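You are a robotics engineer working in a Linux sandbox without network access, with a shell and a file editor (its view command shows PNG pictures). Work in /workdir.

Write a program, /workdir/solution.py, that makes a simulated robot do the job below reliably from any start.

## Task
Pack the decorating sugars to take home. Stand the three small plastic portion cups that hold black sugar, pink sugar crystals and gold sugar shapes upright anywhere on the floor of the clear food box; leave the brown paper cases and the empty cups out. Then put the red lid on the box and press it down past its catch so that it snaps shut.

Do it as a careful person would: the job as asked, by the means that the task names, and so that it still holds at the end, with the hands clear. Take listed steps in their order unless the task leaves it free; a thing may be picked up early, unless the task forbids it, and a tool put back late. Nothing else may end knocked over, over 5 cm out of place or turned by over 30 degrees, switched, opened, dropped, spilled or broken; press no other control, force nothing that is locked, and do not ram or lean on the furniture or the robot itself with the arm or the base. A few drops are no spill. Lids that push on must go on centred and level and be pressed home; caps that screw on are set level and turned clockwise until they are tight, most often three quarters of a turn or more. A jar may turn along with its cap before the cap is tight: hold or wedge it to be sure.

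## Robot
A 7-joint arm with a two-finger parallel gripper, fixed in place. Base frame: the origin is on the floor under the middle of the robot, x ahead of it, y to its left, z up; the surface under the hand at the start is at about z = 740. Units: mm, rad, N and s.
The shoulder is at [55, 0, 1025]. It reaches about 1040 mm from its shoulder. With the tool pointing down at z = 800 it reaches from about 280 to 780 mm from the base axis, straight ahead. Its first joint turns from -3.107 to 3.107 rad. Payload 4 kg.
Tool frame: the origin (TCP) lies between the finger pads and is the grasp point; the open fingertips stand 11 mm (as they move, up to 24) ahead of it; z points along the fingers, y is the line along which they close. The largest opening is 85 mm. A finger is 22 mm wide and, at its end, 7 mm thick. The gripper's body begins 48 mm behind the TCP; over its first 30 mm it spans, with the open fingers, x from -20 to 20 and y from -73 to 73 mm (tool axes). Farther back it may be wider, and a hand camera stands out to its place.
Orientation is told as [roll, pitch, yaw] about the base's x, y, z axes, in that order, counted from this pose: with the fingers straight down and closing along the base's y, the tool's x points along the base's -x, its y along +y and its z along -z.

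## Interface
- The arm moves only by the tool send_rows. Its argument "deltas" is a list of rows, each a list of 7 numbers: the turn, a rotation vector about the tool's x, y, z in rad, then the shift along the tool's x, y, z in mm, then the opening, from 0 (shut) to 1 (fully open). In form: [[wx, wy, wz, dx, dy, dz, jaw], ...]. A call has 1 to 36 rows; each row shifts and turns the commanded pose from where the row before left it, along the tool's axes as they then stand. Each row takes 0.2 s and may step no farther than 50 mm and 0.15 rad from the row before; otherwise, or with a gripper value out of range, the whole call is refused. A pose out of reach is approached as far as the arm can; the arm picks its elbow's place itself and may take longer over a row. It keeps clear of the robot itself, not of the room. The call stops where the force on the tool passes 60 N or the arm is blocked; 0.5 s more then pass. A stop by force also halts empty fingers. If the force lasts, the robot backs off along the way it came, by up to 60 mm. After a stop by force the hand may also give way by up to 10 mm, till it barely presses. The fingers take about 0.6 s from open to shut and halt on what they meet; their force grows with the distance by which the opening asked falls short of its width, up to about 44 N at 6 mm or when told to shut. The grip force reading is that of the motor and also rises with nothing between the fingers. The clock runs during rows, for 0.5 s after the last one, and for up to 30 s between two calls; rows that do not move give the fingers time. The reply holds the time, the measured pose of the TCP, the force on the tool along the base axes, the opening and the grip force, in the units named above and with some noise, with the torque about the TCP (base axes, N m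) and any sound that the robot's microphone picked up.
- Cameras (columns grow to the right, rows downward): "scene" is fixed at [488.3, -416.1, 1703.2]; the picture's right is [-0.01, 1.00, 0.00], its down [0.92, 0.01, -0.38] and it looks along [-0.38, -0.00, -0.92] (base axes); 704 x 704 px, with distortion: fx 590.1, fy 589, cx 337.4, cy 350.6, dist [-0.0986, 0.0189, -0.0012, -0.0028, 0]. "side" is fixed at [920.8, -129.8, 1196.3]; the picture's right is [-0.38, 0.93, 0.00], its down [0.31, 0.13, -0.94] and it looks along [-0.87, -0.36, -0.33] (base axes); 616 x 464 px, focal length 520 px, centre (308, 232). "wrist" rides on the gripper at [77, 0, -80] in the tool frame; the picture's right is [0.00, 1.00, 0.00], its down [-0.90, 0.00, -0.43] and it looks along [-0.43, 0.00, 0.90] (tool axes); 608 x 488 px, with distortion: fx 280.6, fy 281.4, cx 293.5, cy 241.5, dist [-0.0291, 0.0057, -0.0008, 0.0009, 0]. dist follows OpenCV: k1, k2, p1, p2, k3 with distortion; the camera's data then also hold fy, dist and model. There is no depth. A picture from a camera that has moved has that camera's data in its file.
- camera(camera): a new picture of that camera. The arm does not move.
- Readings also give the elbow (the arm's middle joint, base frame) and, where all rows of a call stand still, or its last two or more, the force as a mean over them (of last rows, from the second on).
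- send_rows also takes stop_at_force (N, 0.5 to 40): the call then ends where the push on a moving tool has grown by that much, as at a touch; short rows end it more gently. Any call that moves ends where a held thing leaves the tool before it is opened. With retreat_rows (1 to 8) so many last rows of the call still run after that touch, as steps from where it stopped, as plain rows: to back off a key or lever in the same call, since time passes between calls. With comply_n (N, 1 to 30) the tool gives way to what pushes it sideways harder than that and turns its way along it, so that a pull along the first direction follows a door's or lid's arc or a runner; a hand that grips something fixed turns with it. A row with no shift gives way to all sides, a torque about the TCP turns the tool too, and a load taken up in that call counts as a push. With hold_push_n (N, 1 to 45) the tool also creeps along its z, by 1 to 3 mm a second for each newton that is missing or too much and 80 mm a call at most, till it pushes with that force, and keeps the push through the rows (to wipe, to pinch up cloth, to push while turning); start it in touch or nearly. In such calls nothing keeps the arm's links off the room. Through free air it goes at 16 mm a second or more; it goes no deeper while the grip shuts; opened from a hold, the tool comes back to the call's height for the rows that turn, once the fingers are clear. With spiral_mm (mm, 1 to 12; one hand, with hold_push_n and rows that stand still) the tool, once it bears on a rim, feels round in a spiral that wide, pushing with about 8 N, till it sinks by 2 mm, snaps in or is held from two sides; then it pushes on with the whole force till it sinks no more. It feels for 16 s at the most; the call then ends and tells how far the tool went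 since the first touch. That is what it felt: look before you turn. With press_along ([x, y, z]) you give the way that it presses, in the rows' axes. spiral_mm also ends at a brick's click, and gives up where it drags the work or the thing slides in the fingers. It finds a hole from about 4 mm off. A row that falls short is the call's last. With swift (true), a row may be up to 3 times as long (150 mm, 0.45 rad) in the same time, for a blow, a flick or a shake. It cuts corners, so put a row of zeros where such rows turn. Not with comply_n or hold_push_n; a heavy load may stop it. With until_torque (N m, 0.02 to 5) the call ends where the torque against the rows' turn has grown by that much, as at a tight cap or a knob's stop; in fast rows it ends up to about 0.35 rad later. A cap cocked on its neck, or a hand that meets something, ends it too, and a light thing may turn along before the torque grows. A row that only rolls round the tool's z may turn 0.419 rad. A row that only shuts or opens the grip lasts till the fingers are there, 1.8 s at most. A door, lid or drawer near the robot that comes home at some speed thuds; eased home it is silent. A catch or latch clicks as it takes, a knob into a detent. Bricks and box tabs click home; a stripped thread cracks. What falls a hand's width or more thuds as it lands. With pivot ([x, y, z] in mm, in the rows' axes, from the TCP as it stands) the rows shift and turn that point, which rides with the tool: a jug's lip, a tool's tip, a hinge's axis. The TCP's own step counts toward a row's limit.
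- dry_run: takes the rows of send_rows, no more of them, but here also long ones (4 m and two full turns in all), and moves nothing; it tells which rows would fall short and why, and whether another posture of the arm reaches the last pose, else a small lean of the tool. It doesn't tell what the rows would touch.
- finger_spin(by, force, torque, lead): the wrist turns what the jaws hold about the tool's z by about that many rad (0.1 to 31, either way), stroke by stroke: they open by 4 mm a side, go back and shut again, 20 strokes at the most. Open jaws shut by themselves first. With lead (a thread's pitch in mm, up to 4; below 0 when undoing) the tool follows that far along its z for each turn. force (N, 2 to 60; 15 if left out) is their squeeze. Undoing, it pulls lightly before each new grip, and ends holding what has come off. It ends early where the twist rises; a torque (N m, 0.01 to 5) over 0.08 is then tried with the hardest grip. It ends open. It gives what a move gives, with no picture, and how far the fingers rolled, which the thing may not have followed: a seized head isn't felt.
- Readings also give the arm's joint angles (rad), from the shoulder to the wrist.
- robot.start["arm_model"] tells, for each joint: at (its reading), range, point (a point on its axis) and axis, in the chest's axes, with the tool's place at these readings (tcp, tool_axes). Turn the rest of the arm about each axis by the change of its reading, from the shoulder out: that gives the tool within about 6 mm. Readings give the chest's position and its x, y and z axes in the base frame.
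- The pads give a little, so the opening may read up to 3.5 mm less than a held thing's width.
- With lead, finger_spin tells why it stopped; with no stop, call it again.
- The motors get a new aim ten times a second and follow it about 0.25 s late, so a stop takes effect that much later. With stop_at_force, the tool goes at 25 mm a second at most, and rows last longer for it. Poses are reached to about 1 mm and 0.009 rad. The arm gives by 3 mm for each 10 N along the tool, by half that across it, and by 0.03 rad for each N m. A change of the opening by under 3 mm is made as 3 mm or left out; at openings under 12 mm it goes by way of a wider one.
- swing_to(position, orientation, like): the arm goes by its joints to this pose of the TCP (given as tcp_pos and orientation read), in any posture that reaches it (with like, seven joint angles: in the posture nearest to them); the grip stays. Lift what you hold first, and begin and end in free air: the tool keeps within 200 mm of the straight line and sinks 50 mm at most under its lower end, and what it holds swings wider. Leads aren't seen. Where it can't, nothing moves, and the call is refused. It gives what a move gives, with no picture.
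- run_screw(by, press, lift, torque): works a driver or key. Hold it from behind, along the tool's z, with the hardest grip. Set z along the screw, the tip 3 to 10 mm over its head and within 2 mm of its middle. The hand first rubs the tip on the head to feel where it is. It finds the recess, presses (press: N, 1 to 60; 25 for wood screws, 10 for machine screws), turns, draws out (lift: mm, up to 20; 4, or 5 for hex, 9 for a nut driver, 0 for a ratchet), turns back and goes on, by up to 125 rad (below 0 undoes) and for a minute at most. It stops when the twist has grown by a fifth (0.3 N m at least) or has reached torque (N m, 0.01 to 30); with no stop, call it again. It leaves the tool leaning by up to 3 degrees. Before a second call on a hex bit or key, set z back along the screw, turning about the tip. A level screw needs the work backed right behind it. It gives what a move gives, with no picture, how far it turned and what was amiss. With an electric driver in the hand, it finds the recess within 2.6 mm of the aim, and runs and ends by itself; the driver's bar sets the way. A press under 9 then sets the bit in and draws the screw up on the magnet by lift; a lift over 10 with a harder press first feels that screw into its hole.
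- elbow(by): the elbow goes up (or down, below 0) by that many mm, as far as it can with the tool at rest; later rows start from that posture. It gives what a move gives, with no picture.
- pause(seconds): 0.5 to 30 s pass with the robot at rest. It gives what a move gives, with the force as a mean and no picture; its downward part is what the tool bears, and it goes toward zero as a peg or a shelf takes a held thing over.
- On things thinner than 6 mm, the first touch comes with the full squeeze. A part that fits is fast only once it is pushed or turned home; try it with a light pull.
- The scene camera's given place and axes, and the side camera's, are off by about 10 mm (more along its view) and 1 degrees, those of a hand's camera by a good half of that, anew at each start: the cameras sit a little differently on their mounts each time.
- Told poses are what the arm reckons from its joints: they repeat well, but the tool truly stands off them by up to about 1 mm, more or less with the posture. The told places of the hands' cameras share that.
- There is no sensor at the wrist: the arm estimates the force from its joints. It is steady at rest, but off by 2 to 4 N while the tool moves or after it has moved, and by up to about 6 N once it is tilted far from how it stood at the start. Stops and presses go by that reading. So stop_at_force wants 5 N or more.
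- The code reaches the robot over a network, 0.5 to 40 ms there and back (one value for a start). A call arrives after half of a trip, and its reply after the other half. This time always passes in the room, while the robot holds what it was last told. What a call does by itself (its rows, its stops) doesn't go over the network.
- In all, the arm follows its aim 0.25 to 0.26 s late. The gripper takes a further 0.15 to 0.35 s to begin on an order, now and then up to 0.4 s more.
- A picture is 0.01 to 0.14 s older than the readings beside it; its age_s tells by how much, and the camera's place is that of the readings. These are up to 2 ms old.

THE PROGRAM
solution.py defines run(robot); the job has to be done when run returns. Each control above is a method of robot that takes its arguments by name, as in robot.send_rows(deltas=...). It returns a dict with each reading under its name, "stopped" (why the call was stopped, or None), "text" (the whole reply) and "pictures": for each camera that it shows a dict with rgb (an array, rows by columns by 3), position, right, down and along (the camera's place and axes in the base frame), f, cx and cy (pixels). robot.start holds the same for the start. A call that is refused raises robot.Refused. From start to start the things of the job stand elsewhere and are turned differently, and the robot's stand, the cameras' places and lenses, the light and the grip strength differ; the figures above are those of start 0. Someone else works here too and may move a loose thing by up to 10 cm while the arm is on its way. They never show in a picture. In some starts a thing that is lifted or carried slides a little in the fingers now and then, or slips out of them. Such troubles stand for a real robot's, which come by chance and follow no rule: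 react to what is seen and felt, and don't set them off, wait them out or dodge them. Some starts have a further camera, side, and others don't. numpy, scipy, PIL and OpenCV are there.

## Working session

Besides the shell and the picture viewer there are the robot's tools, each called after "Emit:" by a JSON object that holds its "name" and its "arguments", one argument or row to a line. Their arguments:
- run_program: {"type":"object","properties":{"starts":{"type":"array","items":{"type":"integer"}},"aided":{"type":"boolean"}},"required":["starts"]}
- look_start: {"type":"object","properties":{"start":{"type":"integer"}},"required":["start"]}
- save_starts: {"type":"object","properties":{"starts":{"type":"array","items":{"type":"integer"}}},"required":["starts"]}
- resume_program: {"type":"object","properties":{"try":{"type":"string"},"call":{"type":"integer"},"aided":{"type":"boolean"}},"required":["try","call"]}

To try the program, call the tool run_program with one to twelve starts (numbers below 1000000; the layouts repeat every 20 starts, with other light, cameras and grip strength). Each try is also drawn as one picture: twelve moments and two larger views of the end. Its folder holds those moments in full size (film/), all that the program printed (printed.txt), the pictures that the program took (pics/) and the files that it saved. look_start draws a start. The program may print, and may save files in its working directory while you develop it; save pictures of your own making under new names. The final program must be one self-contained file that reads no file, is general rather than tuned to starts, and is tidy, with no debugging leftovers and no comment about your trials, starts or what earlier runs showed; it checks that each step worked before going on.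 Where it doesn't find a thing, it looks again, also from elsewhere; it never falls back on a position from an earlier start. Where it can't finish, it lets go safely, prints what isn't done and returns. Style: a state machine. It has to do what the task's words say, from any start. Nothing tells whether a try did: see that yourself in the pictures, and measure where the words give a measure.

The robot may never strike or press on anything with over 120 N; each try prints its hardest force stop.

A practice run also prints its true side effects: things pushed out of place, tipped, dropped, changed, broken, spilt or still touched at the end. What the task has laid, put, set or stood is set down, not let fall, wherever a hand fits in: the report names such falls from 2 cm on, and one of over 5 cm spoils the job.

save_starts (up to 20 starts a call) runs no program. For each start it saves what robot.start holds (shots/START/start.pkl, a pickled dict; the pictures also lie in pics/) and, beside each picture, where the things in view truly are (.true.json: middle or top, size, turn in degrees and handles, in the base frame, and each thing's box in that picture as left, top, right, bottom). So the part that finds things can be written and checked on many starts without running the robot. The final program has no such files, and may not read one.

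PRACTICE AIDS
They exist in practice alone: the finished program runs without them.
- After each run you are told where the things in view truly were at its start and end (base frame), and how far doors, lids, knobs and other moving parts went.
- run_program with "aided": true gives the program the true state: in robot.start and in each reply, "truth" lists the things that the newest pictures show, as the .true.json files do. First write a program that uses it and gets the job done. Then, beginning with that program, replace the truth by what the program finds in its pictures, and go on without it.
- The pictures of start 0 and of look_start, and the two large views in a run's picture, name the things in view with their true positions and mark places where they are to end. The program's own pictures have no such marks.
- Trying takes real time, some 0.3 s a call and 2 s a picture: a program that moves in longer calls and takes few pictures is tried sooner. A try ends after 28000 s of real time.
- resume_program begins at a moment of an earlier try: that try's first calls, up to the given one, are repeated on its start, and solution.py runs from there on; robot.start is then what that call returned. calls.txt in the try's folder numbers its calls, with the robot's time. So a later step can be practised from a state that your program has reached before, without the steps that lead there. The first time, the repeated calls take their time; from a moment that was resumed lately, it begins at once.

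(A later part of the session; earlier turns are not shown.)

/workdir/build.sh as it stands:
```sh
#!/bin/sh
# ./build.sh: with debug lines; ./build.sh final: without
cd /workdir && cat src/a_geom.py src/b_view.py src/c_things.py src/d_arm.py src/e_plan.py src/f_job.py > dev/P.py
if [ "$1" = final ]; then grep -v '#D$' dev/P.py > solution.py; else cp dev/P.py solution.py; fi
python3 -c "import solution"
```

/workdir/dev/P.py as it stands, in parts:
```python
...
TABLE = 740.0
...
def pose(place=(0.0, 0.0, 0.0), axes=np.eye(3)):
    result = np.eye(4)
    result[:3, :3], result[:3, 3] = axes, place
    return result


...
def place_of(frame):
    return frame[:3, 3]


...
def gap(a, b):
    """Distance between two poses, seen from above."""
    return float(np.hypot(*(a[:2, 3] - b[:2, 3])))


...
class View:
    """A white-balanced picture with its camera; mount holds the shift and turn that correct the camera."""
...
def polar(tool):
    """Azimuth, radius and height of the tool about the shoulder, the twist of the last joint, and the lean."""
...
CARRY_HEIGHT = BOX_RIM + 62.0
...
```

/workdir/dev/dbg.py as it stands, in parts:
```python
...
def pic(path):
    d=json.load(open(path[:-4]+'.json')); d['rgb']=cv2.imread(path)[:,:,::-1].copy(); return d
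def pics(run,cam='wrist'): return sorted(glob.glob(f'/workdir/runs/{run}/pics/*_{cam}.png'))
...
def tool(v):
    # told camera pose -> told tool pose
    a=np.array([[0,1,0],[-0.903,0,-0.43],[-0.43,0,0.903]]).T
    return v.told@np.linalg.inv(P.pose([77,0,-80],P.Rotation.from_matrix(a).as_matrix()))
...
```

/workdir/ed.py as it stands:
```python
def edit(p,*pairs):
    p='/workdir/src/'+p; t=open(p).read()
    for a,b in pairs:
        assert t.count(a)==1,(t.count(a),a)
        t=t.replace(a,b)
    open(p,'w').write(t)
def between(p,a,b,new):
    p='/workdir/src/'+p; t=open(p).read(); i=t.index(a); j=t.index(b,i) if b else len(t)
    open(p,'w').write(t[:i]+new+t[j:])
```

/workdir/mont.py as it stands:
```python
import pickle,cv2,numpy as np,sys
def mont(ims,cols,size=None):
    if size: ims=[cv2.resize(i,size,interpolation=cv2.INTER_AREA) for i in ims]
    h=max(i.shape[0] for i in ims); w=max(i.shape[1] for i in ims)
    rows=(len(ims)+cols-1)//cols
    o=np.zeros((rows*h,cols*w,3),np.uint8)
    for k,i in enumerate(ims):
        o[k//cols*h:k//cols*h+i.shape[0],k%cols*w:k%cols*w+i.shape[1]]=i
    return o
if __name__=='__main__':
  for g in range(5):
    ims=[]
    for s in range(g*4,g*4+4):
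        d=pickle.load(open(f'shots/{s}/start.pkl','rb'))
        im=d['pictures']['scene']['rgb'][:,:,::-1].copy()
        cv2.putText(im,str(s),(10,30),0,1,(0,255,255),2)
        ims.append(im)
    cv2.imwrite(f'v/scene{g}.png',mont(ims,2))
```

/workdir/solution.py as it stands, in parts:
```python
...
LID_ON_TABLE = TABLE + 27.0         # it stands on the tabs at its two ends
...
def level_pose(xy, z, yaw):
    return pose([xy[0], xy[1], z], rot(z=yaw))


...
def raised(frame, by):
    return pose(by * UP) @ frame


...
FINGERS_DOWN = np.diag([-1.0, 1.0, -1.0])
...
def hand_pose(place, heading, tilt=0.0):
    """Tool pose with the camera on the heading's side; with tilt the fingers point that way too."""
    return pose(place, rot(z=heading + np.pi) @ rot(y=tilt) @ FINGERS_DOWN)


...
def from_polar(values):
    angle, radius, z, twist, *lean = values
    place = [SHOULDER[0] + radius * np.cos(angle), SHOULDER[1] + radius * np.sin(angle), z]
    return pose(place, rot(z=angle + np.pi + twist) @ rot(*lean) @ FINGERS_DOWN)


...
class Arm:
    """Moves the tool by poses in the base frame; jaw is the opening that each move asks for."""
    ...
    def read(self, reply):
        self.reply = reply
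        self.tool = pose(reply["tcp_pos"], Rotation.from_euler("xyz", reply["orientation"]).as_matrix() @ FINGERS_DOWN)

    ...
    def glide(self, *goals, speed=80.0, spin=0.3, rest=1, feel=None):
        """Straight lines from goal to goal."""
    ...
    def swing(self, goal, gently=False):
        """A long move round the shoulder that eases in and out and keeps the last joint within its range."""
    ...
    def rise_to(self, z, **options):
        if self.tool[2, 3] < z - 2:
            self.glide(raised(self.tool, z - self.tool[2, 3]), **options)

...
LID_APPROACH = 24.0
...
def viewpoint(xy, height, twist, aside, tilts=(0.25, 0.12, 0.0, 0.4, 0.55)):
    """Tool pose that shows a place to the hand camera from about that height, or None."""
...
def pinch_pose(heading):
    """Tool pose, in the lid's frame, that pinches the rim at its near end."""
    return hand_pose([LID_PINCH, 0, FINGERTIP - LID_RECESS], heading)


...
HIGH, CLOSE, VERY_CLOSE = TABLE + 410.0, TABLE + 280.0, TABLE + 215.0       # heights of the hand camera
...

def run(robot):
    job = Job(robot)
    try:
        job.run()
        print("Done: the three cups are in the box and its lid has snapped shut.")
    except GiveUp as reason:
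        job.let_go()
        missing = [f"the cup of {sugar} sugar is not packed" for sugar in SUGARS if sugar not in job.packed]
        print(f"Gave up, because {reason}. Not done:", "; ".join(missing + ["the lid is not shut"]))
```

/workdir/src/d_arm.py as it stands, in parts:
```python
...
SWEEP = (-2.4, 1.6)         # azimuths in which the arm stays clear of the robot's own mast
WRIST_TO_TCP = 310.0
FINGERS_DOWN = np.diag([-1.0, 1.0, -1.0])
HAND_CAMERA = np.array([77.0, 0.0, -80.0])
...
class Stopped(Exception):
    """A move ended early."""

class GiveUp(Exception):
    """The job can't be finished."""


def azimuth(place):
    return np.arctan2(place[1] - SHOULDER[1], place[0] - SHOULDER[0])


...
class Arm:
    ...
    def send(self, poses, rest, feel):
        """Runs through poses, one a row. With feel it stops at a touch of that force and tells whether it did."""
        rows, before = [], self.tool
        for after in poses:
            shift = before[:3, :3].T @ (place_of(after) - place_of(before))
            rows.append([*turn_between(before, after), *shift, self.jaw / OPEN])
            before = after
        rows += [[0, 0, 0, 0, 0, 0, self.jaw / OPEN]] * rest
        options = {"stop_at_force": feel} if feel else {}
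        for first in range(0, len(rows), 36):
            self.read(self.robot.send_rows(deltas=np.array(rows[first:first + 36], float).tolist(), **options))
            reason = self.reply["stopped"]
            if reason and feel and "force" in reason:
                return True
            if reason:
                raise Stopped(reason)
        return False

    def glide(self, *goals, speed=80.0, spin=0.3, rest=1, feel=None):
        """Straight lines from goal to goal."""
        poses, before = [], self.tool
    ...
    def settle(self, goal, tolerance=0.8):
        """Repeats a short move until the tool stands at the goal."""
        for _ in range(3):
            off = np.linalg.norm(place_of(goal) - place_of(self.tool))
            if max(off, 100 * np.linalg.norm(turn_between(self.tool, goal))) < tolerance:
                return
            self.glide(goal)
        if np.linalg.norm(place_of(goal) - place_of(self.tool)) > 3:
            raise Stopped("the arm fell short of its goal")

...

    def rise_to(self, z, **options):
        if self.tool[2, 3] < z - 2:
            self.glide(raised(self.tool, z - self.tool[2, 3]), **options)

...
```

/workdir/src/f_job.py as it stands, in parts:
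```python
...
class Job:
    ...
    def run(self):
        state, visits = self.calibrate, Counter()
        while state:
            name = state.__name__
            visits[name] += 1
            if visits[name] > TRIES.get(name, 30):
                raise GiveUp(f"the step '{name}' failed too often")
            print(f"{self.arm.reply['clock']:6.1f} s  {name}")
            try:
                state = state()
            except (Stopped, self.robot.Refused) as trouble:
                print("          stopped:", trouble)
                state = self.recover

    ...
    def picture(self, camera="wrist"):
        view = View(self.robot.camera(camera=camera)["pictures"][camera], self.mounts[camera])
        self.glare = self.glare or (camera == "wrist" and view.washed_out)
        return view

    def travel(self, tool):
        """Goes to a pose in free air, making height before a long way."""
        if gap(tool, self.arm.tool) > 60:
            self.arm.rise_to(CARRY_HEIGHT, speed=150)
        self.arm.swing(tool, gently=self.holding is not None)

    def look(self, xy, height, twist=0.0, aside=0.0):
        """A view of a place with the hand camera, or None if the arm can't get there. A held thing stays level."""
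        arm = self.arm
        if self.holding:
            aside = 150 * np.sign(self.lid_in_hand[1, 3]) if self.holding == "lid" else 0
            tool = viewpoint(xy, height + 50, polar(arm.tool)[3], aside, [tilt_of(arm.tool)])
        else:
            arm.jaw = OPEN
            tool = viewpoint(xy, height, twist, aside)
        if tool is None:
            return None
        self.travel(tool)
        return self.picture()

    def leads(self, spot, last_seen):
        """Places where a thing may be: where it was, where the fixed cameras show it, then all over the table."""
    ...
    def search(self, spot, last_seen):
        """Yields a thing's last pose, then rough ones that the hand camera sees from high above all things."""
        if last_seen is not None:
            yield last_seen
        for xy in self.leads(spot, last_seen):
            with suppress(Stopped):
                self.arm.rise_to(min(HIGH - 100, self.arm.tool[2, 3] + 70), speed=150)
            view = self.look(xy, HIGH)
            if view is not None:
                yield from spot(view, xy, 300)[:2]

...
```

```bash
cd /workdir && cat > a.py <<'E'
import sys; sys.path.insert(0,'dev')
from dbg import *
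for run in ('039_start1005','039_start1009'):
    fs=pics(run)
    for f in fs:
        n=int(f.split('/')[-1][:3])
        if 120<=n<=150:
            v=P.View(pic(f),np.zeros(6)); t=tool(v)
            print(run,n,P.place_of(t),P.polar(t))
    sel=[f for f in fs if 124<=int(f.split('/')[-1][:3])<=140][:4]
    cv2.imwrite(f'v/{run}.png',np.vstack([np.hstack([cv2.imread(f) for f in sel[:2]]),np.hstack([cv2.imread(f) for f in sel[2:4]])]))
E
python3 a.py; cat runs/039_start1005/pics/129_wrist.json | head -50
```

```text
039_start1005 129 [853.54 139.67 861.73] [  0.17 805.73 861.73   0.01  -0.     0.35]
039_start1005 134 [ 450.91 -104.03  869.01] [ -0.26 404.51 869.01  -0.04   0.     0.35]
039_start1005 136 [ 450.38 -104.2   848.49] [ -0.26 404.05 848.49  -0.03  -0.     0.35]
039_start1005 138 [ 450.87 -104.65  815.3 ] [ -0.26 404.64 815.3   -0.03  -0.     0.35]
039_start1005 146 [361.18 -79.25 922.3 ] [ -0.26 311.43 922.3    0.    -0.     0.25]
039_start1005 149 [436.04 258.7  923.77] [  0.6  456.43 923.77  -0.    -0.01   0.25]
039_start1009 128 [647.08 -65.78 869.95] [ -0.11 590.75 869.95   0.27  -0.     0.  ]
039_start1009 131 [414.87 -61.14 869.49] [ -0.17 360.1  869.49  -0.5   -0.     0.  ]
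039_start1009 133 [413.85 -60.86 848.1 ] [ -0.17 359.05 848.1   -0.51   0.    -0.  ]
039_start1009 136 [414.38 -61.65 816.45] [ -0.17 359.7  816.45  -0.5    0.    -0.  ]
039_start1009 144 [330.69 -32.49 922.45] [ -0.12 272.64 922.45  -0.    -0.     0.25]
039_start1009 146 [284.58 159.14 923.57] [  0.62 275.25 923.57  -0.    -0.     0.25]
039_start1009 148 [328.9  269.68 876.29] [  0.79 380.83 876.29  -0.79  -0.    -0.  ]
{"position": [897.9, 147.7, 963.2], "right": [0.1786, -0.9839, -0.0002], "down": [-0.9794, -0.1778, 0.0961], "along": [-0.0946, -0.017, -0.9954], "f": 280.6, "cx": 293.5, "cy": 241.5, "fy": 281.4, "dist": [-0.0291, 0.0057, -0.0008, 0.0009, 0], "model": "radial", "age_s": 0.034}
```

```bash
cd /workdir && cat > a.py <<'E'
import sys; sys.path.insert(0,'dev')
from dbg import *
for run in ('039_start1005','039_start1009'):
    fs=pics(run)
    sel=[f for f in fs if 146<=int(f.split('/')[-1][:3])][:8]
    for f in sel:
        n=int(f.split('/')[-1][:3])
        v=P.View(pic(f),np.zeros(6)); t=tool(v)
        print(run,n,P.place_of(t),P.polar(t))
    cv2.imwrite(f'v/{run}.png',np.vstack([np.hstack([cv2.imread(f) for f in sel[:2]]),np.hstack([cv2.imread(f) for f in sel[2:4]])]))
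E
python3 a.py
```

```text
039_start1005 146 [361.18 -79.25 922.3 ] [ -0.26 311.43 922.3    0.    -0.     0.25]
039_start1005 149 [436.04 258.7  923.77] [  0.6  456.43 923.77  -0.    -0.01   0.25]
039_start1005 151 [459.24 308.07 900.44] [  0.66 504.28 900.44  -0.34   0.     0.13]
039_start1005 160 [428.07 277.   922.39] [  0.65 460.65 922.39  -0.41   0.     0.25]
039_start1005 162 [446.43 303.27 908.53] [  0.67 491.22 908.53  -0.51  -0.     0.17]
039_start1005 170 [426.79 285.65 922.22] [  0.66 464.9  922.22  -0.59  -0.01   0.24]
039_start1005 173 [437.12 298.   915.22] [  0.67 480.65 915.22  -0.62  -0.01   0.2 ]
039_start1005 181 [426.92 290.16 922.29] [  0.67 467.78 922.29  -0.7   -0.     0.25]
039_start1009 146 [284.58 159.14 923.57] [  0.62 275.25 923.57  -0.    -0.     0.25]
039_start1009 148 [328.9  269.68 876.29] [  0.79 380.83 876.29  -0.79  -0.    -0.  ]
039_start1009 157 [275.08 199.45 922.71] [  0.75 293.32 922.71  -0.91   0.     0.25]
039_start1009 159 [328.5 268.9 875.3] [  0.79 380.   875.3   -0.78   0.     0.  ]
039_start1009 168 [275.45 199.39 921.37] [  0.75 293.56 921.37  -0.92  -0.01   0.25]
039_start1009 171 [329.14 268.64 876.25] [  0.78 380.27 876.25  -0.79  -0.    -0.  ]
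039_start1009 179 [276.28 199.08 922.88] [  0.74 293.96 922.88  -0.91  -0.     0.25]
039_start1009 182 [328.7  269.37 875.91] [  0.79 380.47 875.91  -0.78   0.     0.  ]
```

View /workdir/v/039_start1005.png

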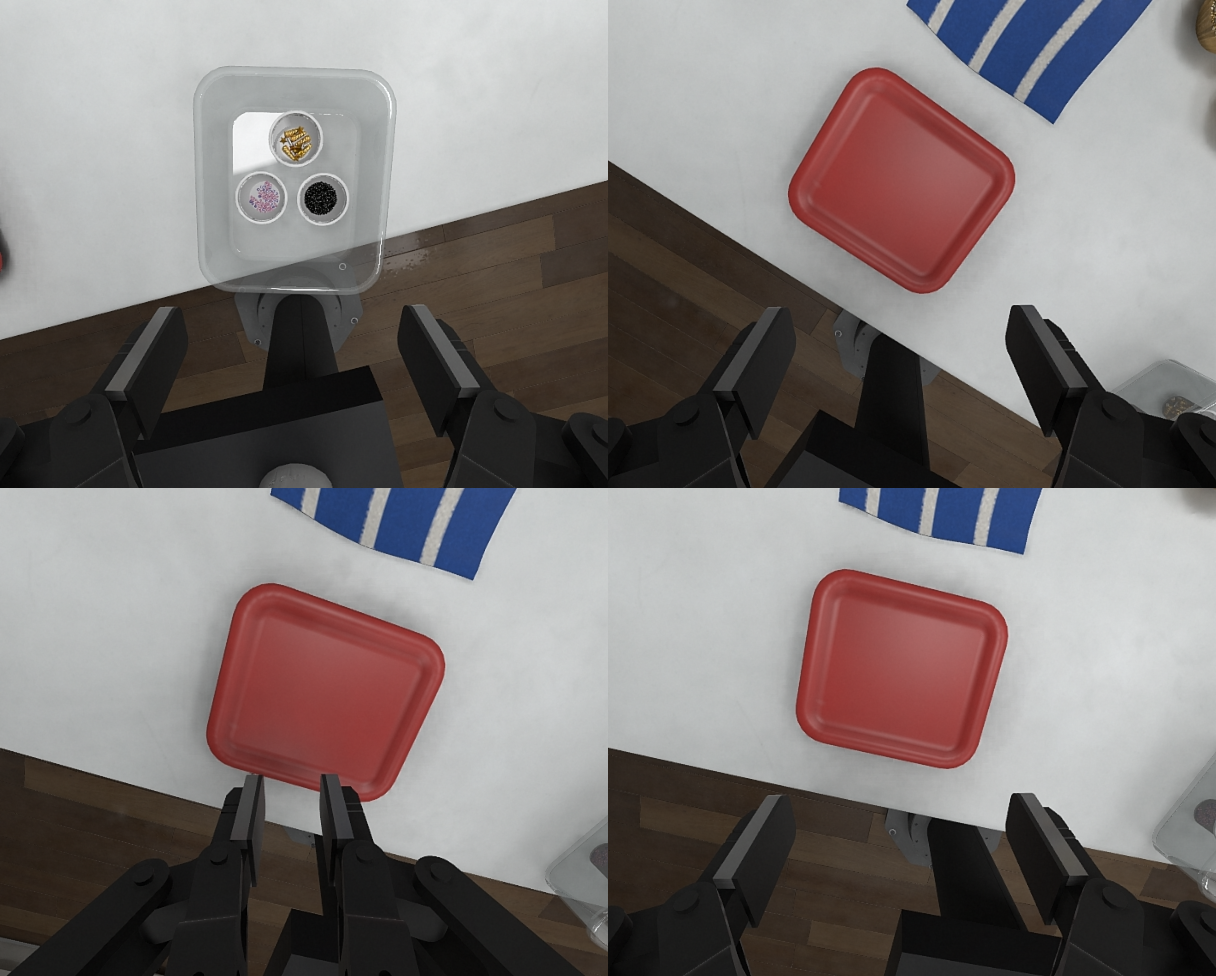

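```bash
cd /workdir && python3 - <<'E'
s=open('final_v1.py').read()
s=s[:s.index('def run(robot):')]+'''
def run(robot):
    arm=Arm(robot)
    real=robot.send_rows
    class R:
        Refused=robot.Refused
        def send_rows(self,**k):
            r=real(**k); print('rows',len(k['deltas'])); print(r['text']); return r
    arm.robot=R()
    print(robot.start['text'])
    x=arm.tool[0,3]
    lid=level_pose((480,290) if x>400 else (330,190),LID_ON_TABLE,-np.pi/2)
    arm.jaw=LID_APPROACH
    g=lid@raised(pinch_pose(np.pi/2),90)
    print('goal',place_of(g),polar(g))
    arm.swing(g)
    g=lid@raised(pinch_pose(np.pi/2),14)
    arm.glide(g)
    arm.glide(g)
'''
open('solution.py','w').write(s)
E
```

```text
(no output)
```

Emit:
{"name": "resume_program", "arguments": {
  "try": "039_start1005",
  "call": 124
}}

```text
start 1005: the program ran to its end; ended at 159 s after 3 calls; force stops 0; side effects: none; picture: runs/040_start1005/film.png
truly, at the start (base frame, mm): portion cup of black sugar middle [797.0, 33.0, 755.0], turned 90.0 degrees; box top [414.0, -93.0, 744.0], turned -17.0 degrees; portion cup of pink sugar crystals middle [825.0, 72.0, 755.0], turned 90.0 degrees; portion cup of gold sugar shapes middle [853.0, 142.0, 755.0], turned -169.0 degrees; take-home box middle [414.0, -93.0, 774.0], turned -17.0 degrees; lid middle [480.0, 290.0, 758.0], turned 90.0 degrees; teaspoon middle [480.0, 635.0, 747.0], turned -180.0 degrees; teaspoon middle [462.0, 671.0, 747.0], turned 178.0 degrees
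truly, at the end (base frame, mm): portion cup of black sugar middle [398.0, -115.0, 759.0], turned -25.0 degrees; box top [414.0, -93.0, 744.0], turned -17.0 degrees; portion cup of pink sugar crystals middle [413.0, -65.0, 759.0], turned 106.0 degrees; portion cup of gold sugar shapes middle [452.0, -106.0, 759.0], turned 163.0 degrees; take-home box middle [414.0, -93.0, 774.0], turned -17.0 degrees; lid middle [480.0, 290.0, 758.0], turned 90.0 degrees; wiping cloth middle [692.0, 287.0, 741.0], its own corners [[776.0, 198.0, 742.0], [781.0, 367.0, 742.0], [613.0, 374.0, 741.0], [608.0, 205.0, 741.0]], 100% lying open; teaspoon middle [480.0, 635.0, 747.0], turned -180.0 degrees; teaspoon middle [462.0, 671.0, 747.0], turned 178.0 degrees
clock: 153.3
tcp_pos: [361.1, -79.3, 923.1]
orientation: [-0.003, 0.255, 2.885]
force: [-1.6, 2.1, 0.4]
moment: [-0.28, -0.23, -0.01]
opening: 85.1
finger_force: 0.0
joint angles: [1.768, -0.96, 1.148, 2.358, 1.114, 1.339, -1.363]
elbow: [136.0, -333.0, 1270.9]
joints allow a turn about the tool's z of: [4.712, -4.712]
chest position: [-0.0, 0.0, 1024.9]
chest axes: [[1.0, 0.0, 0.0], [0.0, 1.0, 0.0], [0.0, 0.0, 1.0]]
goal [330.  268.6 877. ] [ 7.82798838e-01  3.80848999e+02  8.77000000e+02 -7.82798838e-01
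  0.00000000e+00  0.00000000e+00]
rows 13
clock: 156.6
tcp_pos: [329.8, 268.0, 877.8]
orientation: [-0.004, -0.002, 3.14]
force: [-0.6, -0.7, 0.5]
moment: [0.08, -0.05, -0.1]
opening: 24.0
finger_force: 0.1
joint angles: [3.026, -0.925, 1.662, 2.009, 0.997, 1.241, -1.768]
elbow: [391.0, -26.1, 1282.9]
joints allow a turn about the tool's z of: [1.396, -4.887]
chest position: [-0.0, 0.0, 1024.9]
chest axes: [[1.0, 0.0, 0.0], [0.0, 1.0, 0.0], [0.0, 0.0, 1.0]]
rows 6
clock: 157.9
tcp_pos: [330.8, 268.4, 820.2]
orientation: [-0.005, -0.002, 3.138]
force: [-1.6, 2.6, 1.7]
moment: [-0.55, -0.09, -0.08]
opening: 24.0
finger_force: 0.0
joint angles: [3.061, -1.136, 1.655, 2.07, 1.216, 1.295, -1.925]
elbow: [439.1, -18.0, 1207.8]
out of reach, approached as far as the arm can: row 4 (row 4: joint 1 at its end (1 is at the shoulder); short by 4.0 mm and 0.0 rad)
joints allow a turn about the tool's z of: [1.047, -5.061]
chest position: [-0.0, 0.0, 1024.9]
chest axes: [[1.0, 0.0, 0.0], [0.0, 1.0, 0.0], [0.0, 0.0, 1.0]]
rows 3
clock: 158.8
tcp_pos: [331.4, 267.6, 811.2]
orientation: [-0.004, -0.002, 3.14]
force: [-1.3, 4.6, 0.3]
moment: [-0.71, -0.22, 0.09]
opening: 24.0
finger_force: 0.1
joint angles: [3.065, -1.148, 1.674, 2.077, 1.239, 1.281, -1.932]
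elbow: [440.9, -17.1, 1202.9]
out of reach, approached as far as the arm can: row 2 (row 2: joint 1 at its end (1 is at the shoulder); short by 10.0 mm and 0.017 rad)
joints allow a turn about the tool's z of: [1.047, -5.061]
chest position: [-0.0, 0.0, 1024.9]
chest axes: [[1.0, 0.0, 0.0], [0.0, 1.0, 0.0], [0.0, 0.0, 1.0]]
```

Emit:
{"name": "resume_program", "arguments": {
  "try": "039_start1009",
  "call": 121
}}

```text
start 1009: the program ran to its end; ended at 150 s after 3 calls; force stops 0; side effects: none; picture: runs/041_start1009/film.png
truly, at the start (base frame, mm): portion cup of black sugar middle [647.0, -67.0, 755.0], turned 90.0 degrees; box top [385.0, -38.0, 744.0], turned -38.0 degrees; portion cup of pink sugar crystals middle [675.0, -27.0, 755.0], turned 90.0 degrees; portion cup of gold sugar shapes middle [684.0, 17.0, 755.0], turned 90.0 degrees; take-home box middle [385.0, -38.0, 774.0], turned -38.0 degrees; baking case of rainbow sprinkles middle [574.0, -47.0, 755.0], turned 90.0 degrees; baking case of sugar pearls middle [612.0, 33.0, 755.0], turned 90.0 degrees; frog pattern card middle [605.0, -200.0, 740.0], its own corners [[675.0, -308.0, 740.0], [676.0, -92.0, 740.0], [536.0, -92.0, 740.0], [535.0, -308.0, 740.0]], 100% lying open; wiping cloth middle [542.0, 188.0, 741.0], its own corners [[626.0, 98.0, 742.0], [631.0, 267.0, 742.0], [463.0, 274.0, 741.0], [458.0, 105.0, 741.0]], 100% lying open; yellow icing dollop middle [772.0, -6.0, 749.0]; pink icing dollop middle [810.0, 32.0, 749.0]; painted cake middle [818.0, -115.0, 760.0]; used wooden palette middle [808.0, -63.0, 742.0], turned 90.0 degrees; lid middle [330.0, 190.0, 758.0], turned 90.0 degrees; table sponge middle [487.0, -315.0, 756.0]; baking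 case of mixed sprinkles middle [762.0, -251.0, 755.0], turned 90.0 degrees
truly, at the end (base frame, mm): portion cup of black sugar middle [415.0, -62.0, 759.0], turned 43.0 degrees; box top [385.0, -38.0, 744.0], turned -38.0 degrees; portion cup of pink sugar crystals middle [393.0, -13.0, 759.0], turned 44.0 degrees; portion cup of gold sugar shapes middle [362.0, -51.0, 759.0], turned 140.0 degrees; take-home box middle [385.0, -38.0, 774.0], turned -38.0 degrees; lid middle [330.0, 190.0, 758.0], turned 90.0 degrees; wiping cloth middle [542.0, 188.0, 741.0], its own corners [[626.0, 98.0, 742.0], [631.0, 267.0, 742.0], [463.0, 274.0, 741.0], [458.0, 105.0, 741.0]], 100% lying open; teaspoon middle [330.0, 535.0, 747.0], turned -180.0 degrees; teaspoon middle [312.0, 571.0, 747.0], turned 178.0 degrees; teaspoon middle [334.0, 607.0, 747.0], turned 176.0 degrees; pan of teal food paint middle [684.0, 350.0, 747.0], turned 78.0 degrees; baking case of sugar pearls middle [612.0, 33.0, 755.0], turned 90.0 degrees; baking case of rainbow sprinkles middle [574.0, -47.0, 755.0], turned 90.0 degrees; pan of pink food paint middle [710.0, 432.0, 747.0], turned 98.0 degrees; pan of yellow food paint middle [678.0, 497.0, 747.0], turned 115.0 degrees; side plate middle [530.0, 640.0, 750.0], turned 90.0 degrees
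clock: 145.0
tcp_pos: [331.2, -32.4, 923.1]
orientation: [-0.002, 0.249, 3.021]
force: [-1.3, -0.1, 0.5]
moment: [0.17, -0.28, -0.17]
opening: 84.7
finger_force: 0.0
joint angles: [1.599, -0.599, 1.187, 2.442, 0.902, 0.922, -1.103]
elbow: [75.9, -231.9, 1376.1]
joints allow a turn about the tool's z of: [2.793, -3.84]
chest position: [0.0, -0.1, 1024.8]
chest axes: [[1.0, 0.0, 0.0], [0.0, 1.0, 0.0], [0.0, 0.0, 1.0]]
goal [330.  268.6 877. ] [ 7.82798838e-01  3.80848999e+02  8.77000000e+02 -7.82798838e-01
  0.00000000e+00  0.00000000e+00]
rows 12
clock: 148.0
tcp_pos: [329.6, 269.3, 877.4]
orientation: [-0.001, -0.002, 3.139]
force: [-0.9, -1.2, -0.3]
moment: [0.17, -0.17, 0.05]
opening: 24.1
finger_force: 0.0
joint angles: [3.06, -0.771, 1.843, 2.004, 0.864, 1.079, -1.625]
elbow: [348.9, -9.9, 1330.8]
joints allow a turn about the tool's z of: [1.396, -4.887]
chest position: [0.0, -0.1, 1024.8]
chest axes: [[1.0, 0.0, 0.0], [0.0, 1.0, 0.0], [0.0, 0.0, 1.0]]
rows 6
clock: 149.3
tcp_pos: [331.5, 269.0, 823.9]
orientation: [-0.005, -0.004, -3.136]
force: [0.7, -0.3, 0.3]
moment: [-0.01, 0.08, 0.09]
opening: 24.1
finger_force: 0.0
joint angles: [3.06, -1.14, 1.637, 2.061, 1.211, 1.312, -1.915]
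elbow: [439.1, -19.2, 1206.0]
out of reach, approached as far as the arm can: row 4 (row 4: joint 1 at its end (1 is at the shoulder); short by 8.0 mm and 0.0 rad)
joints allow a turn about the tool's z of: [1.047, -4.887]
chest position: [0.0, -0.1, 1024.8]
chest axes: [[1.0, 0.0, 0.0], [0.0, 1.0, 0.0], [0.0, 0.0, 1.0]]
rows 3
clock: 150.1
tcp_pos: [331.8, 267.6, 819.9]
orientation: [-0.005, 0.004, 3.137]
force: [0.5, -0.5, 0.3]
moment: [0.11, 0.09, -0.04]
opening: 24.1
finger_force: 0.0
joint angles: [3.06, -1.14, 1.648, 2.072, 1.223, 1.302, -1.932]
elbow: [439.1, -19.2, 1206.0]
out of reach, approached as far as the arm can: row 1 (row 1: joint 1 at its end (1 is at the shoulder); short by 8.0 mm and 0.0 rad)
joints allow a turn about the tool's z of: [1.047, -5.061]
chest position: [0.0, -0.1, 1024.8]
chest axes: [[1.0, 0.0, 0.0], [0.0, 1.0, 0.0], [0.0, 0.0, 1.0]]
```

```bash
cd /workdir && python3 - <<'E'
s=open('final_v1.py').read()
s=s[:s.index('def run(robot):')]+'''
np.set_printoptions(precision=2,suppress=True,linewidth=200)
def run(robot):
    arm=Arm(robot)
    def show(tag): print(tag, arm.reply['clock'], place_of(arm.tool), arm.reply['joint angles'], arm.reply['elbow'], [k for k in arm.reply if k not in robot.start])
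    show('start')
    print(robot.start.get('arm_model'))
    lid=level_pose((480,290),LID_ON_TABLE,-np.pi/2)
    arm.rise_to(1020,speed=150); show('risen')
    def reset(az,twist=0):
        g=from_polar([az,450,1040,twist,0,0])
        rpy=Rotation.from_matrix(g[:3,:3]@FINGERS_DOWN).as_euler('xyz')
        r=robot.swing_to(position=place_of(g).tolist(),orientation=rpy.tolist(),like=[az,0.4,0,1.4,0,1.35,twist])
        print(r['text']); arm.read(r); show('reset')
    reset(0.6)
    arm.swing(viewpoint((480,290),CLOSE,0,0)); show('look lid')
    arm.swing(lid@raised(pinch_pose(np.pi/2),90)); show('pinch')
    for k in range(2):
        arm.swing(viewpoint((385,-38),CLOSE,0,0)); show('look box')
        arm.swing(viewpoint((675,0),VERY_CLOSE,0,0)); show('look cup')
        arm.swing(hand_pose((385,-38,870),0.5)); show('over box')
        arm.swing(viewpoint((320,-160),CLOSE,0,0)); show('look box2')
        arm.swing(viewpoint((330,190),CLOSE,0,0)); show('look lid2')
        arm.swing(viewpoint((330,190),HIGH,0,0)); show('look lid high')
        arm.swing(viewpoint((330,190),CLOSE-30,1.5,50)); show('look lid tw')
    arm.rise_to(1020,speed=150); show('risen')
    reset(0.6)
'''
open('solution.py','w').write(s)
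E
```

```text
(no output)
```

Emit:
{"name": "resume_program", "arguments": {
  "try": "039_start1005",
  "call": 124
}}

```text
start 1005: the program ran to its end; ended at 210 s after 20 calls; force stops 0; side effects: none; picture: runs/042_start1005/film.png
truly, at the start (base frame, mm): portion cup of black sugar middle [797.0, 33.0, 755.0], turned 90.0 degrees; box top [414.0, -93.0, 744.0], turned -17.0 degrees; portion cup of pink sugar crystals middle [825.0, 72.0, 755.0], turned 90.0 degrees; portion cup of gold sugar shapes middle [853.0, 142.0, 755.0], turned -169.0 degrees; take-home box middle [414.0, -93.0, 774.0], turned -17.0 degrees; lid middle [480.0, 290.0, 758.0], turned 90.0 degrees; teaspoon middle [480.0, 635.0, 747.0], turned -180.0 degrees; teaspoon middle [462.0, 671.0, 747.0], turned 178.0 degrees
truly, at the end (base frame, mm): portion cup of black sugar middle [398.0, -115.0, 759.0], turned -25.0 degrees; box top [414.0, -93.0, 744.0], turned -17.0 degrees; portion cup of pink sugar crystals middle [413.0, -65.0, 759.0], turned 106.0 degrees; portion cup of gold sugar shapes middle [452.0, -106.0, 759.0], turned 163.0 degrees; take-home box middle [414.0, -93.0, 774.0], turned -17.0 degrees; lid middle [480.0, 290.0, 758.0], turned 90.0 degrees; wiping cloth middle [692.0, 287.0, 741.0], its own corners [[776.0, 198.0, 742.0], [781.0, 367.0, 742.0], [613.0, 374.0, 741.0], [608.0, 205.0, 741.0]], 100% lying open
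 159.0 [ 432.   254.4 1039.8] [0.586, 0.353, -0.016, 1.445, 0.007, 1.346, -0.005] [184.1, 76.0, 1419.8] []
look lid 160.7 [434.1 258.7 923.7] [0.579, 0.326, -0.03, 1.934, 0.019, 0.627, -0.016] [175.7, 69.0, 1423.0] []
pinch 162.8 [480.  368.9 876.6] [0.784, 0.738, 0.122, 1.332, -0.096, 1.08, -0.646] [265.0, 196.1, 1335.9] []
look box 166.6 [330.1 -31.7 922.9] [0.199, -0.08, 0.305, 2.433, 0.045, 0.531, -0.04] [29.9, -11.9, 1444.1] []
look cup 169.1 [620.3  -1.  857.7] [0.159, 0.634, 0.25, 1.672, -0.26, 0.613, 0.213] [307.9, 34.0, 1363.1] []
over box 171.4 [385.2 -39.3 870.5] [-0.037, 0.312, 0.113, 2.152, -0.061, 0.679, 0.693] [190.1, -10.0, 1425.2] []
look box2 174.1 [ 274.  -131.8  923.6] [-0.246, -0.131, 0.278, 2.468, 0.08, 0.557, -0.084] [7.0, 7.9, 1441.9] []
look lid2 177.0 [284.8 158.8 923.3] [0.316, -0.054, -0.276, 2.407, -0.037, 0.534, 0.051] [38.2, -12.9, 1445.0] []
look lid high 178.7 [ 286.   158.5 1053.1] [0.358, -0.253, -0.175, 2.073, -0.077, 1.068, 0.11] [-37.9, -42.0, 1431.9] []
look lid tw 182.1 [400.9 167.8 892.9] [0.234, 0.414, -0.033, 1.922, -0.291, 0.904, 2.035] [226.0, 33.9, 1409.8] []
look box 186.4 [330.1 -31.9 923.6] [0.131, -0.08, 0.237, 2.433, 0.04, 0.527, -0.04] [28.1, -10.0, 1443.9] []
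look cup 188.9 [620.7   1.1 857.2] [0.061, 0.63, 0.098, 1.662, -0.112, 0.607, 0.094] [308.1, 10.0, 1363.9] []
over box 191.3 [384.7 -38.7 871.3] [-0.161, 0.316, -0.052, 2.143, 0.033, 0.686, 0.59] [188.1, -25.9, 1425.0] []
look box2 194.0 [ 272.6 -131.1  922.8] [-0.415, -0.131, 0.124, 2.475, 0.042, 0.541, -0.051] [9.0, 16.8, 1442.0] []
look lid2 196.9 [284.5 158.5 924.8] [0.162, -0.056, -0.419, 2.396, -0.059, 0.548, 0.077] [35.1, -10.1, 1445.0] []
look lid high 198.6 [ 285.7  157.9 1053.6] [0.159, -0.264, -0.316, 2.068, -0.131, 1.079, 0.187] [-49.0, -22.9, 1431.0] []
look lid tw 201.9 [401.4 169.5 893.7] [0.11, 0.419, -0.199, 1.923, -0.216, 0.874, 1.963] [229.9, 13.0, 1410.1] []
risen 203.6 [ 401.5  169.2 1020.7] [0.093, 0.255, -0.211, 1.689, -0.202, 1.271, 1.88] [165.1, 3.9, 1432.0] []
clock: 209.8
tcp_pos: [431.7, 254.5, 1040.3]
orientation: [-0.004, -0.004, -2.538]
force: [-1.5, 1.3, 0.8]
moment: [-0.32, -0.16, 0.0]
opening: 85.1
finger_force: 0.0
joint angles: [0.604, 0.351, 0.014, 1.445, -0.009, 1.349, 0.016]
elbow: [182.0, 78.1, 1420.0]
chest position: [-0.0, 0.0, 1024.9]
chest axes: [[1.0, 0.0, 0.0], [0.0, 1.0, 0.0], [0.0, 0.0, 1.0]]
reset 209.8 [ 431.7  254.5 1040.3] [0.604, 0.351, 0.014, 1.445, -0.009, 1.349, 0.016] [182.0, 78.1, 1420.0] []
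```

```bash
cd /workdir && python3 - <<'E'
from ed import edit
edit('d_arm.py',
 ("""WRIST_TO_TCP = 310.0
""", """ELBOW_UP = (0.4, 0.0, 1.4, 0.0, 1.35)      # joints 2 to 6 of a plain posture
WRIST_TO_TCP = 310.0
"""),
 ("""class GiveUp(Exception):
""", """class FellShort(Stopped):
    \"\"\"The arm didn't reach a pose.\"\"\"


class GiveUp(Exception):
"""),
 ("""            reason = self.reply["stopped"]
""", """            reason = self.reply["stopped"]
            if self.elbow_astray(): print("          astray", place_of(self.tool), polar(self.tool)[3:] * 10, self.reply["joint angles"])  #D
            if "out of reach" in self.reply["text"]: print("          SHORT", self.reply["text"].split("out of reach")[1].splitlines()[0])  #D
"""),
 ("""                raise Stopped(reason)
        return False
""", """                raise Stopped(reason)
            if "out of reach" in self.reply["text"]:
                raise FellShort("a pose was out of reach")
        return False
"""),
 ("""            raise Stopped("the arm fell short of its goal")""", """            raise FellShort("the arm didn't settle at its goal")"""),
 ("""    def rise_to(self, z, **options):
""", """    def elbow_astray(self):
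        \"\"\"Near the base the elbow can wander round the shoulder, till the first joint has no range left.\"\"\"
        return abs(self.reply["joint angles"][0] - azimuth(place_of(self.tool))) > 0.9

    def straighten(self):
        \"\"\"Takes up the plain posture, high over all things. The hand tilts on the way, so it has to be empty.\"\"\"
        angle = azimuth(place_of(self.tool))
        goal = from_polar([angle, 450, TABLE + 300, 0, 0, 0])
        with suppress(FellShort):
            self.swing(goal)
        orientation = Rotation.from_matrix(goal[:3, :3] @ FINGERS_DOWN).as_euler("xyz")
        self.read(self.robot.swing_to(position=place_of(goal).tolist(), orientation=orientation.tolist(),
                                      like=[angle, *ELBOW_UP, 0.0]))
        print("          straightened", self.reply["joint angles"])  #D
        if self.reply["stopped"]:
            raise Stopped(self.reply["stopped"])

    def rise_to(self, z, **options):
"""),
)
edit('f_job.py',
 ("""        if gap(tool, self.arm.tool) > 60:
            self.arm.rise_to(CARRY_HEIGHT, speed=150)
        self.arm.swing(tool, gently=self.holding is not None)
""", """        arm = self.arm
        if not self.holding and arm.elbow_astray():
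            arm.rise_to(CARRY_HEIGHT, speed=150)
            arm.straighten()
        if gap(tool, arm.tool) > 60:
            arm.rise_to(CARRY_HEIGHT, speed=150)
        arm.swing(tool, gently=self.holding is not None)
"""),
 ("""            return None
        self.travel(tool)
        return self.picture()
""", """            return None
        with suppress(FellShort):
            self.travel(tool)
        return self.picture()
"""),
 ("""            with suppress(Stopped):
                self.arm.rise_to(min(HIGH""", """            with suppress(FellShort):
                self.arm.rise_to(min(HIGH"""),
 ("""            print(f"{self.arm.reply['clock']:6.1f} s  {name}")
""", """            print(f"{self.arm.reply['clock']:6.1f} s  {name}")
            print("          drift", round(self.arm.reply["joint angles"][0] - azimuth(place_of(self.arm.tool)), 2)) if name in ("find_box", "stand_cup", "seat_lid") else None  #D
"""),
)
E
grep -n "arm.swing\|\.swing(" src/f_job.py; ./build.sh
```

```text
63:        arm.swing(tool, gently=self.holding is not None)
252:        arm.swing(raised(self.grasp, 50))
327:        arm.swing(self.lid @ raised(pinch, 90))
433:            arm.swing(raised(tool, 20))
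```

Emit:
{"name": "run_program", "arguments": {
  "starts": [1005,1009]
}}

```text
start 1005: the program ran to its end; ended at 223 s after 171 calls; force stops 0; side effects: none; picture: runs/043_start1005/film.png
truly, at the start (base frame, mm): portion cup of black sugar middle [797.0, 33.0, 755.0], turned 90.0 degrees; box top [414.0, -93.0, 744.0], turned -17.0 degrees; portion cup of pink sugar crystals middle [825.0, 72.0, 755.0], turned 90.0 degrees; portion cup of gold sugar shapes middle [853.0, 142.0, 755.0], turned -169.0 degrees; take-home box middle [414.0, -93.0, 774.0], turned -17.0 degrees; lid middle [480.0, 290.0, 758.0], turned 90.0 degrees; teaspoon middle [480.0, 635.0, 747.0], turned -180.0 degrees; teaspoon middle [462.0, 671.0, 747.0], turned 178.0 degrees
truly, at the end (base frame, mm): portion cup of black sugar middle [394.0, -112.0, 759.0], turned -26.0 degrees; portion cup of pink sugar crystals middle [411.0, -64.0, 759.0], turned 107.0 degrees; portion cup of gold sugar shapes middle [448.0, -103.0, 759.0], turned 163.0 degrees; take-home box middle [411.0, -93.0, 774.0], turned -17.0 degrees; lid middle [411.0, -93.0, 806.0], turned 163.0 degrees; table sponge middle [637.0, -215.0, 756.0]; frog pattern card middle [755.0, -100.0, 740.0], its own corners [[825.0, -208.0, 740.0], [826.0, 8.0, 740.0], [686.0, 8.0, 740.0], [685.0, -208.0, 740.0]], 100% lying open; baking case of rainbow sprinkles middle [724.0, 53.0, 755.0], turned 90.0 degrees
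515, 1.166, -0.595]
          astray [ 501.6  -84.3 1039.7] [ 0.  -0.  -0.1] [2.175, -0.625, 1.841, 1.473, 0.599, 1.499, -0.515]
          straightened [-0.22, 0.349, -0.035, 1.449, 0.012, 1.342, -0.003]
          box [414.2 -93.1 808. ] [163.] 0.95
          packed
  36.2 s  find_cups
          grasp pink 5.5 0.35
  44.0 s  pick_cup
          again [-0.5  0.   0. ]
          grip 41.5 41.6 0.55
          grip 40.6 41.3 1.52
          in hand 0.46
  63.4 s  carry_cup
  68.7 s  stand_cup
          drift -0.88
          still [-0.1 -0.1] 0.74 177.0
          still [ 0.  -0.1] 0.68 117.0
          still [-0.2 -0.2] 0.41 78.0
  79.5 s  find_box
          drift -0.89
          box [414.3 -93.1 808. ] [163.] 0.95
          packed pink [-9. 27.]
  82.8 s  find_cups
          grasp black 8.8 0.15
  86.4 s  pick_cup
          again [0.3 0.  0. ]
          grip 41.5 41.6 0.65
          grip 40.6 41.3 1.08
          in hand 0.63
 103.6 s  carry_cup
 109.7 s  stand_cup
          drift 0.25
          still [ 0.4 -0.6] 0.74 216.0
          still [-1.  -0.1] 0.58 117.0
          still [0.2 0.2] 0.37 33.0
 122.2 s  find_box
          drift 0.25
          box [414.1 -93.  808. ] [162.9] 0.96
          packed black [-10. -24.] pink [-9. 26.]
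 125.7 s  find_cups
          grasp gold 7.2 0.35
 129.9 s  pick_cup
          again [-0.3  0.3  0. ]
          grip 41.5 41.9 0.05
          grip 40.9 41.3 0.12
          grip 40.3 40.8 0.92
          in hand 0.47
 151.3 s  carry_cup
 157.2 s  stand_cup
          drift -0.05
          still [0.2 0.1] 0.67 168.0
          still [-0.  -0.3] 0.52 135.0
          still [-0.1 -0.1] 0.44 105.0
 167.4 s  find_box
          drift -0.01
          box [414.2 -93.1 808. ] [162.9] 0.95
          packed black [-10. -24.] pink [-9. 27.] gold [38.  0.]
 169.1 s  pinch_lid
          lid [480.3 289.5 767. ] [89.8  0. ]
          again [0.3 0.1 0. ] 0.93
          again [0.  0.3 0. ] 0.58
          pinched 12.0 [-0.5  0.5  0. ] [ 0.   0.  -0.1] 0.47 787.1
          held [-0.4 -0.1  0.3] [ 0.2 -0.2  0.1] 0.51
 187.4 s  carry_lid
          held [-0.1 -0.5  0.4] [ 0.3 -0.3  0.1] 0.5
          still [0.4 0.5] 0.49 135.0
 193.6 s  seat_lid
          drift -0.46
          near end True -0.0 [-0.6, -0.8, 2.1]
 204.9 s  press_lid
          lid [411.5 -93.1 816.5] [-17.5   0.2]
          touch 0.0
          pressed True 23.8 -1.8
 221.4 s  check_lid
          lid [411.6 -93.1 815.2] [-17.5   0.2]
Done: the three cups are in the box and its lid has snapped shut.

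start 1009: the program ran to its end; ended at 235 s after 179 calls; force stops 0; side effects: none; picture: runs/043_start1009/film.png
truly, at the start (base frame, mm): portion cup of black sugar middle [647.0, -67.0, 755.0], turned 90.0 degrees; box top [385.0, -38.0, 744.0], turned -38.0 degrees; portion cup of pink sugar crystals middle [675.0, -27.0, 755.0], turned 90.0 degrees; portion cup of gold sugar shapes middle [684.0, 17.0, 755.0], turned 90.0 degrees; take-home box middle [385.0, -38.0, 774.0], turned -38.0 degrees; baking case of rainbow sprinkles middle [574.0, -47.0, 755.0], turned 90.0 degrees; baking case of sugar pearls middle [612.0, 33.0, 755.0], turned 90.0 degrees; frog pattern card middle [605.0, -200.0, 740.0], its own corners [[675.0, -308.0, 740.0], [676.0, -92.0, 740.0], [536.0, -92.0, 740.0], [535.0, -308.0, 740.0]], 100% lying open; wiping cloth middle [542.0, 188.0, 741.0], its own corners [[626.0, 98.0, 742.0], [631.0, 267.0, 742.0], [463.0, 274.0, 741.0], [458.0, 105.0, 741.0]], 100% lying open; yellow icing dollop middle [772.0, -6.0, 749.0]; pink icing dollop middle [810.0, 32.0, 749.0]; painted cake middle [818.0, -115.0, 760.0]; used wooden palette middle [808.0, -63.0, 742.0], turned 90.0 degrees; lid middle [330.0, 190.0, 758.0], turned 90.0 degrees; table sponge middle [487.0, -315.0, 756.0]; baking case of mixed sprinkles middle [762.0, -251.0, 755.0], turned 90.0 degrees
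truly, at the end (base frame, mm): portion cup of black sugar middle [413.0, -59.0, 759.0], turned 42.0 degrees; box top [382.0, -35.0, 744.0], turned -38.0 degrees; portion cup of pink sugar crystals middle [388.0, -10.0, 759.0], turned 49.0 degrees; portion cup of gold sugar shapes middle [359.0, -49.0, 759.0], turned 140.0 degrees; take-home box middle [382.0, -35.0, 774.0], turned -38.0 degrees; lid middle [382.0, -35.0, 806.0], turned 142.0 degrees; baking case of rainbow sprinkles middle [574.0, -47.0, 755.0], turned 90.0 degrees; table sponge middle [487.0, -315.0, 756.0]; baking case of sugar pearls middle [612.0, 33.0, 755.0], turned 90.0 degrees; frog pattern card middle [605.0, -200.0, 740.0], its own corners [[675.0, -308.0, 740.0], [676.0, -92.0, 740.0], [536.0, -92.0, 740.0], [535.0, -308.0, 740.0]], 100% lying open; wiping cloth middle [542.0, 188.0, 741.0], its own corners [[626.0, 98.0, 742.0], [631.0, 267.0, 742.0], [463.0, 274.0, 741.0], [458.0, 105.0, 741.0]], 100% lying open
    still [-0.  -0.2] 0.82 123.0
          still [-0.2 -0.2] 0.64 117.0
  81.5 s  find_box
          drift -0.23
          box [385.2 -37.6 808. ] [141.5] 1.0
          packed pink [-10.  24.]
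  83.9 s  find_cups
          grasp gold 10.0 0.0
  86.9 s  pick_cup
          again [ 0.2 -0.3  0. ]
          grip 41.5 41.5 0.62
          stopped: stopped in row 2: the held thing left the tool; the commanded pose is now the measured one
 100.4 s  recover
 104.7 s  find_box
          drift -0.08
          box [385.2 -37.6 808. ] [141.5] 1.0
          packed pink [-10.  24.]
 107.6 s  find_cups
          grasp gold 10.0 0.0
 110.5 s  pick_cup
          again [0.2 0.2 0. ]
          grip 41.5 41.2 0.08
          grip 40.2 40.9 0.88
          in hand 0.33
 128.4 s  carry_cup
 132.8 s  stand_cup
          drift -0.39
          still [0.  0.3] 0.87 246.0
          still [-0.1  0. ] 0.88 246.0
          still [-0.  -0.1] 0.74 189.0
 143.8 s  find_box
          drift -0.41
          box [385.1 -37.9 808. ] [141.5] 1.0
          packed pink [-10.  24.] gold [ -9. -25.]
 146.6 s  find_cups
          grasp black 9.9 0.0
 149.6 s  pick_cup
          again [-0.1 -0.1  0. ]
          grip 41.5 41.5 0.32
          grip 40.5 41.2 1.15
          in hand 0.6
 166.9 s  carry_cup
 170.2 s  stand_cup
          drift -0.21
          still [0.4 0.2] 0.74 153.0
          still [ 0.  -0.1] 0.68 147.0
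          still [ 0.2 -0. ] 0.47 54.0
 180.8 s  find_box
          drift -0.22
          box [385.3 -37.6 808. ] [141.5] 1.0
          packed black [39.  0.] pink [-10.  24.] gold [ -9. -25.]
 182.9 s  pinch_lid
          lid [329.9 190.6 767. ] [90.  0.]
          again [0.2 0.1 0. ] 0.92
          again [0.3 0.3 0. ] 0.54
          pinched 11.9 [-0.8  0.9  0. ] [0.  0.  0.2] 0.45 787.4
          held [0.2 0.2 0.3] [-0.2 -0.2  0.1] 0.51
 199.0 s  carry_lid
          held [-0.2  0.2  0.2] [-0.2 -0.1  0.1] 0.51
          still [0.2 0.5] 0.56 135.0
 203.2 s  seat_lid
          drift -0.56
          near end True -0.0 [0.4, -1.9, 0.1]
 214.9 s  press_lid
          astray [339.9 -70.2 952.7] [ 9.8 -0.   2.5] [-1.216, 0.049, -0.728, 2.196, -0.276, 0.848, 1.407]
          lid [382.8 -34.6 816. ] [-38.    0.2]
          touch 0.1
          pressed True 27.1 -1.6
 233.6 s  check_lid
          astray [347.9 -77.9 953.7] [11.5  0.   2.5] [-1.199, 0.108, -0.73, 2.142, -0.22, 0.878, 1.494]
          lid [381.9 -34.5 814.9] [-38.1   0.3]
Done: the three cups are in the box and its lid has snapped shut.
```

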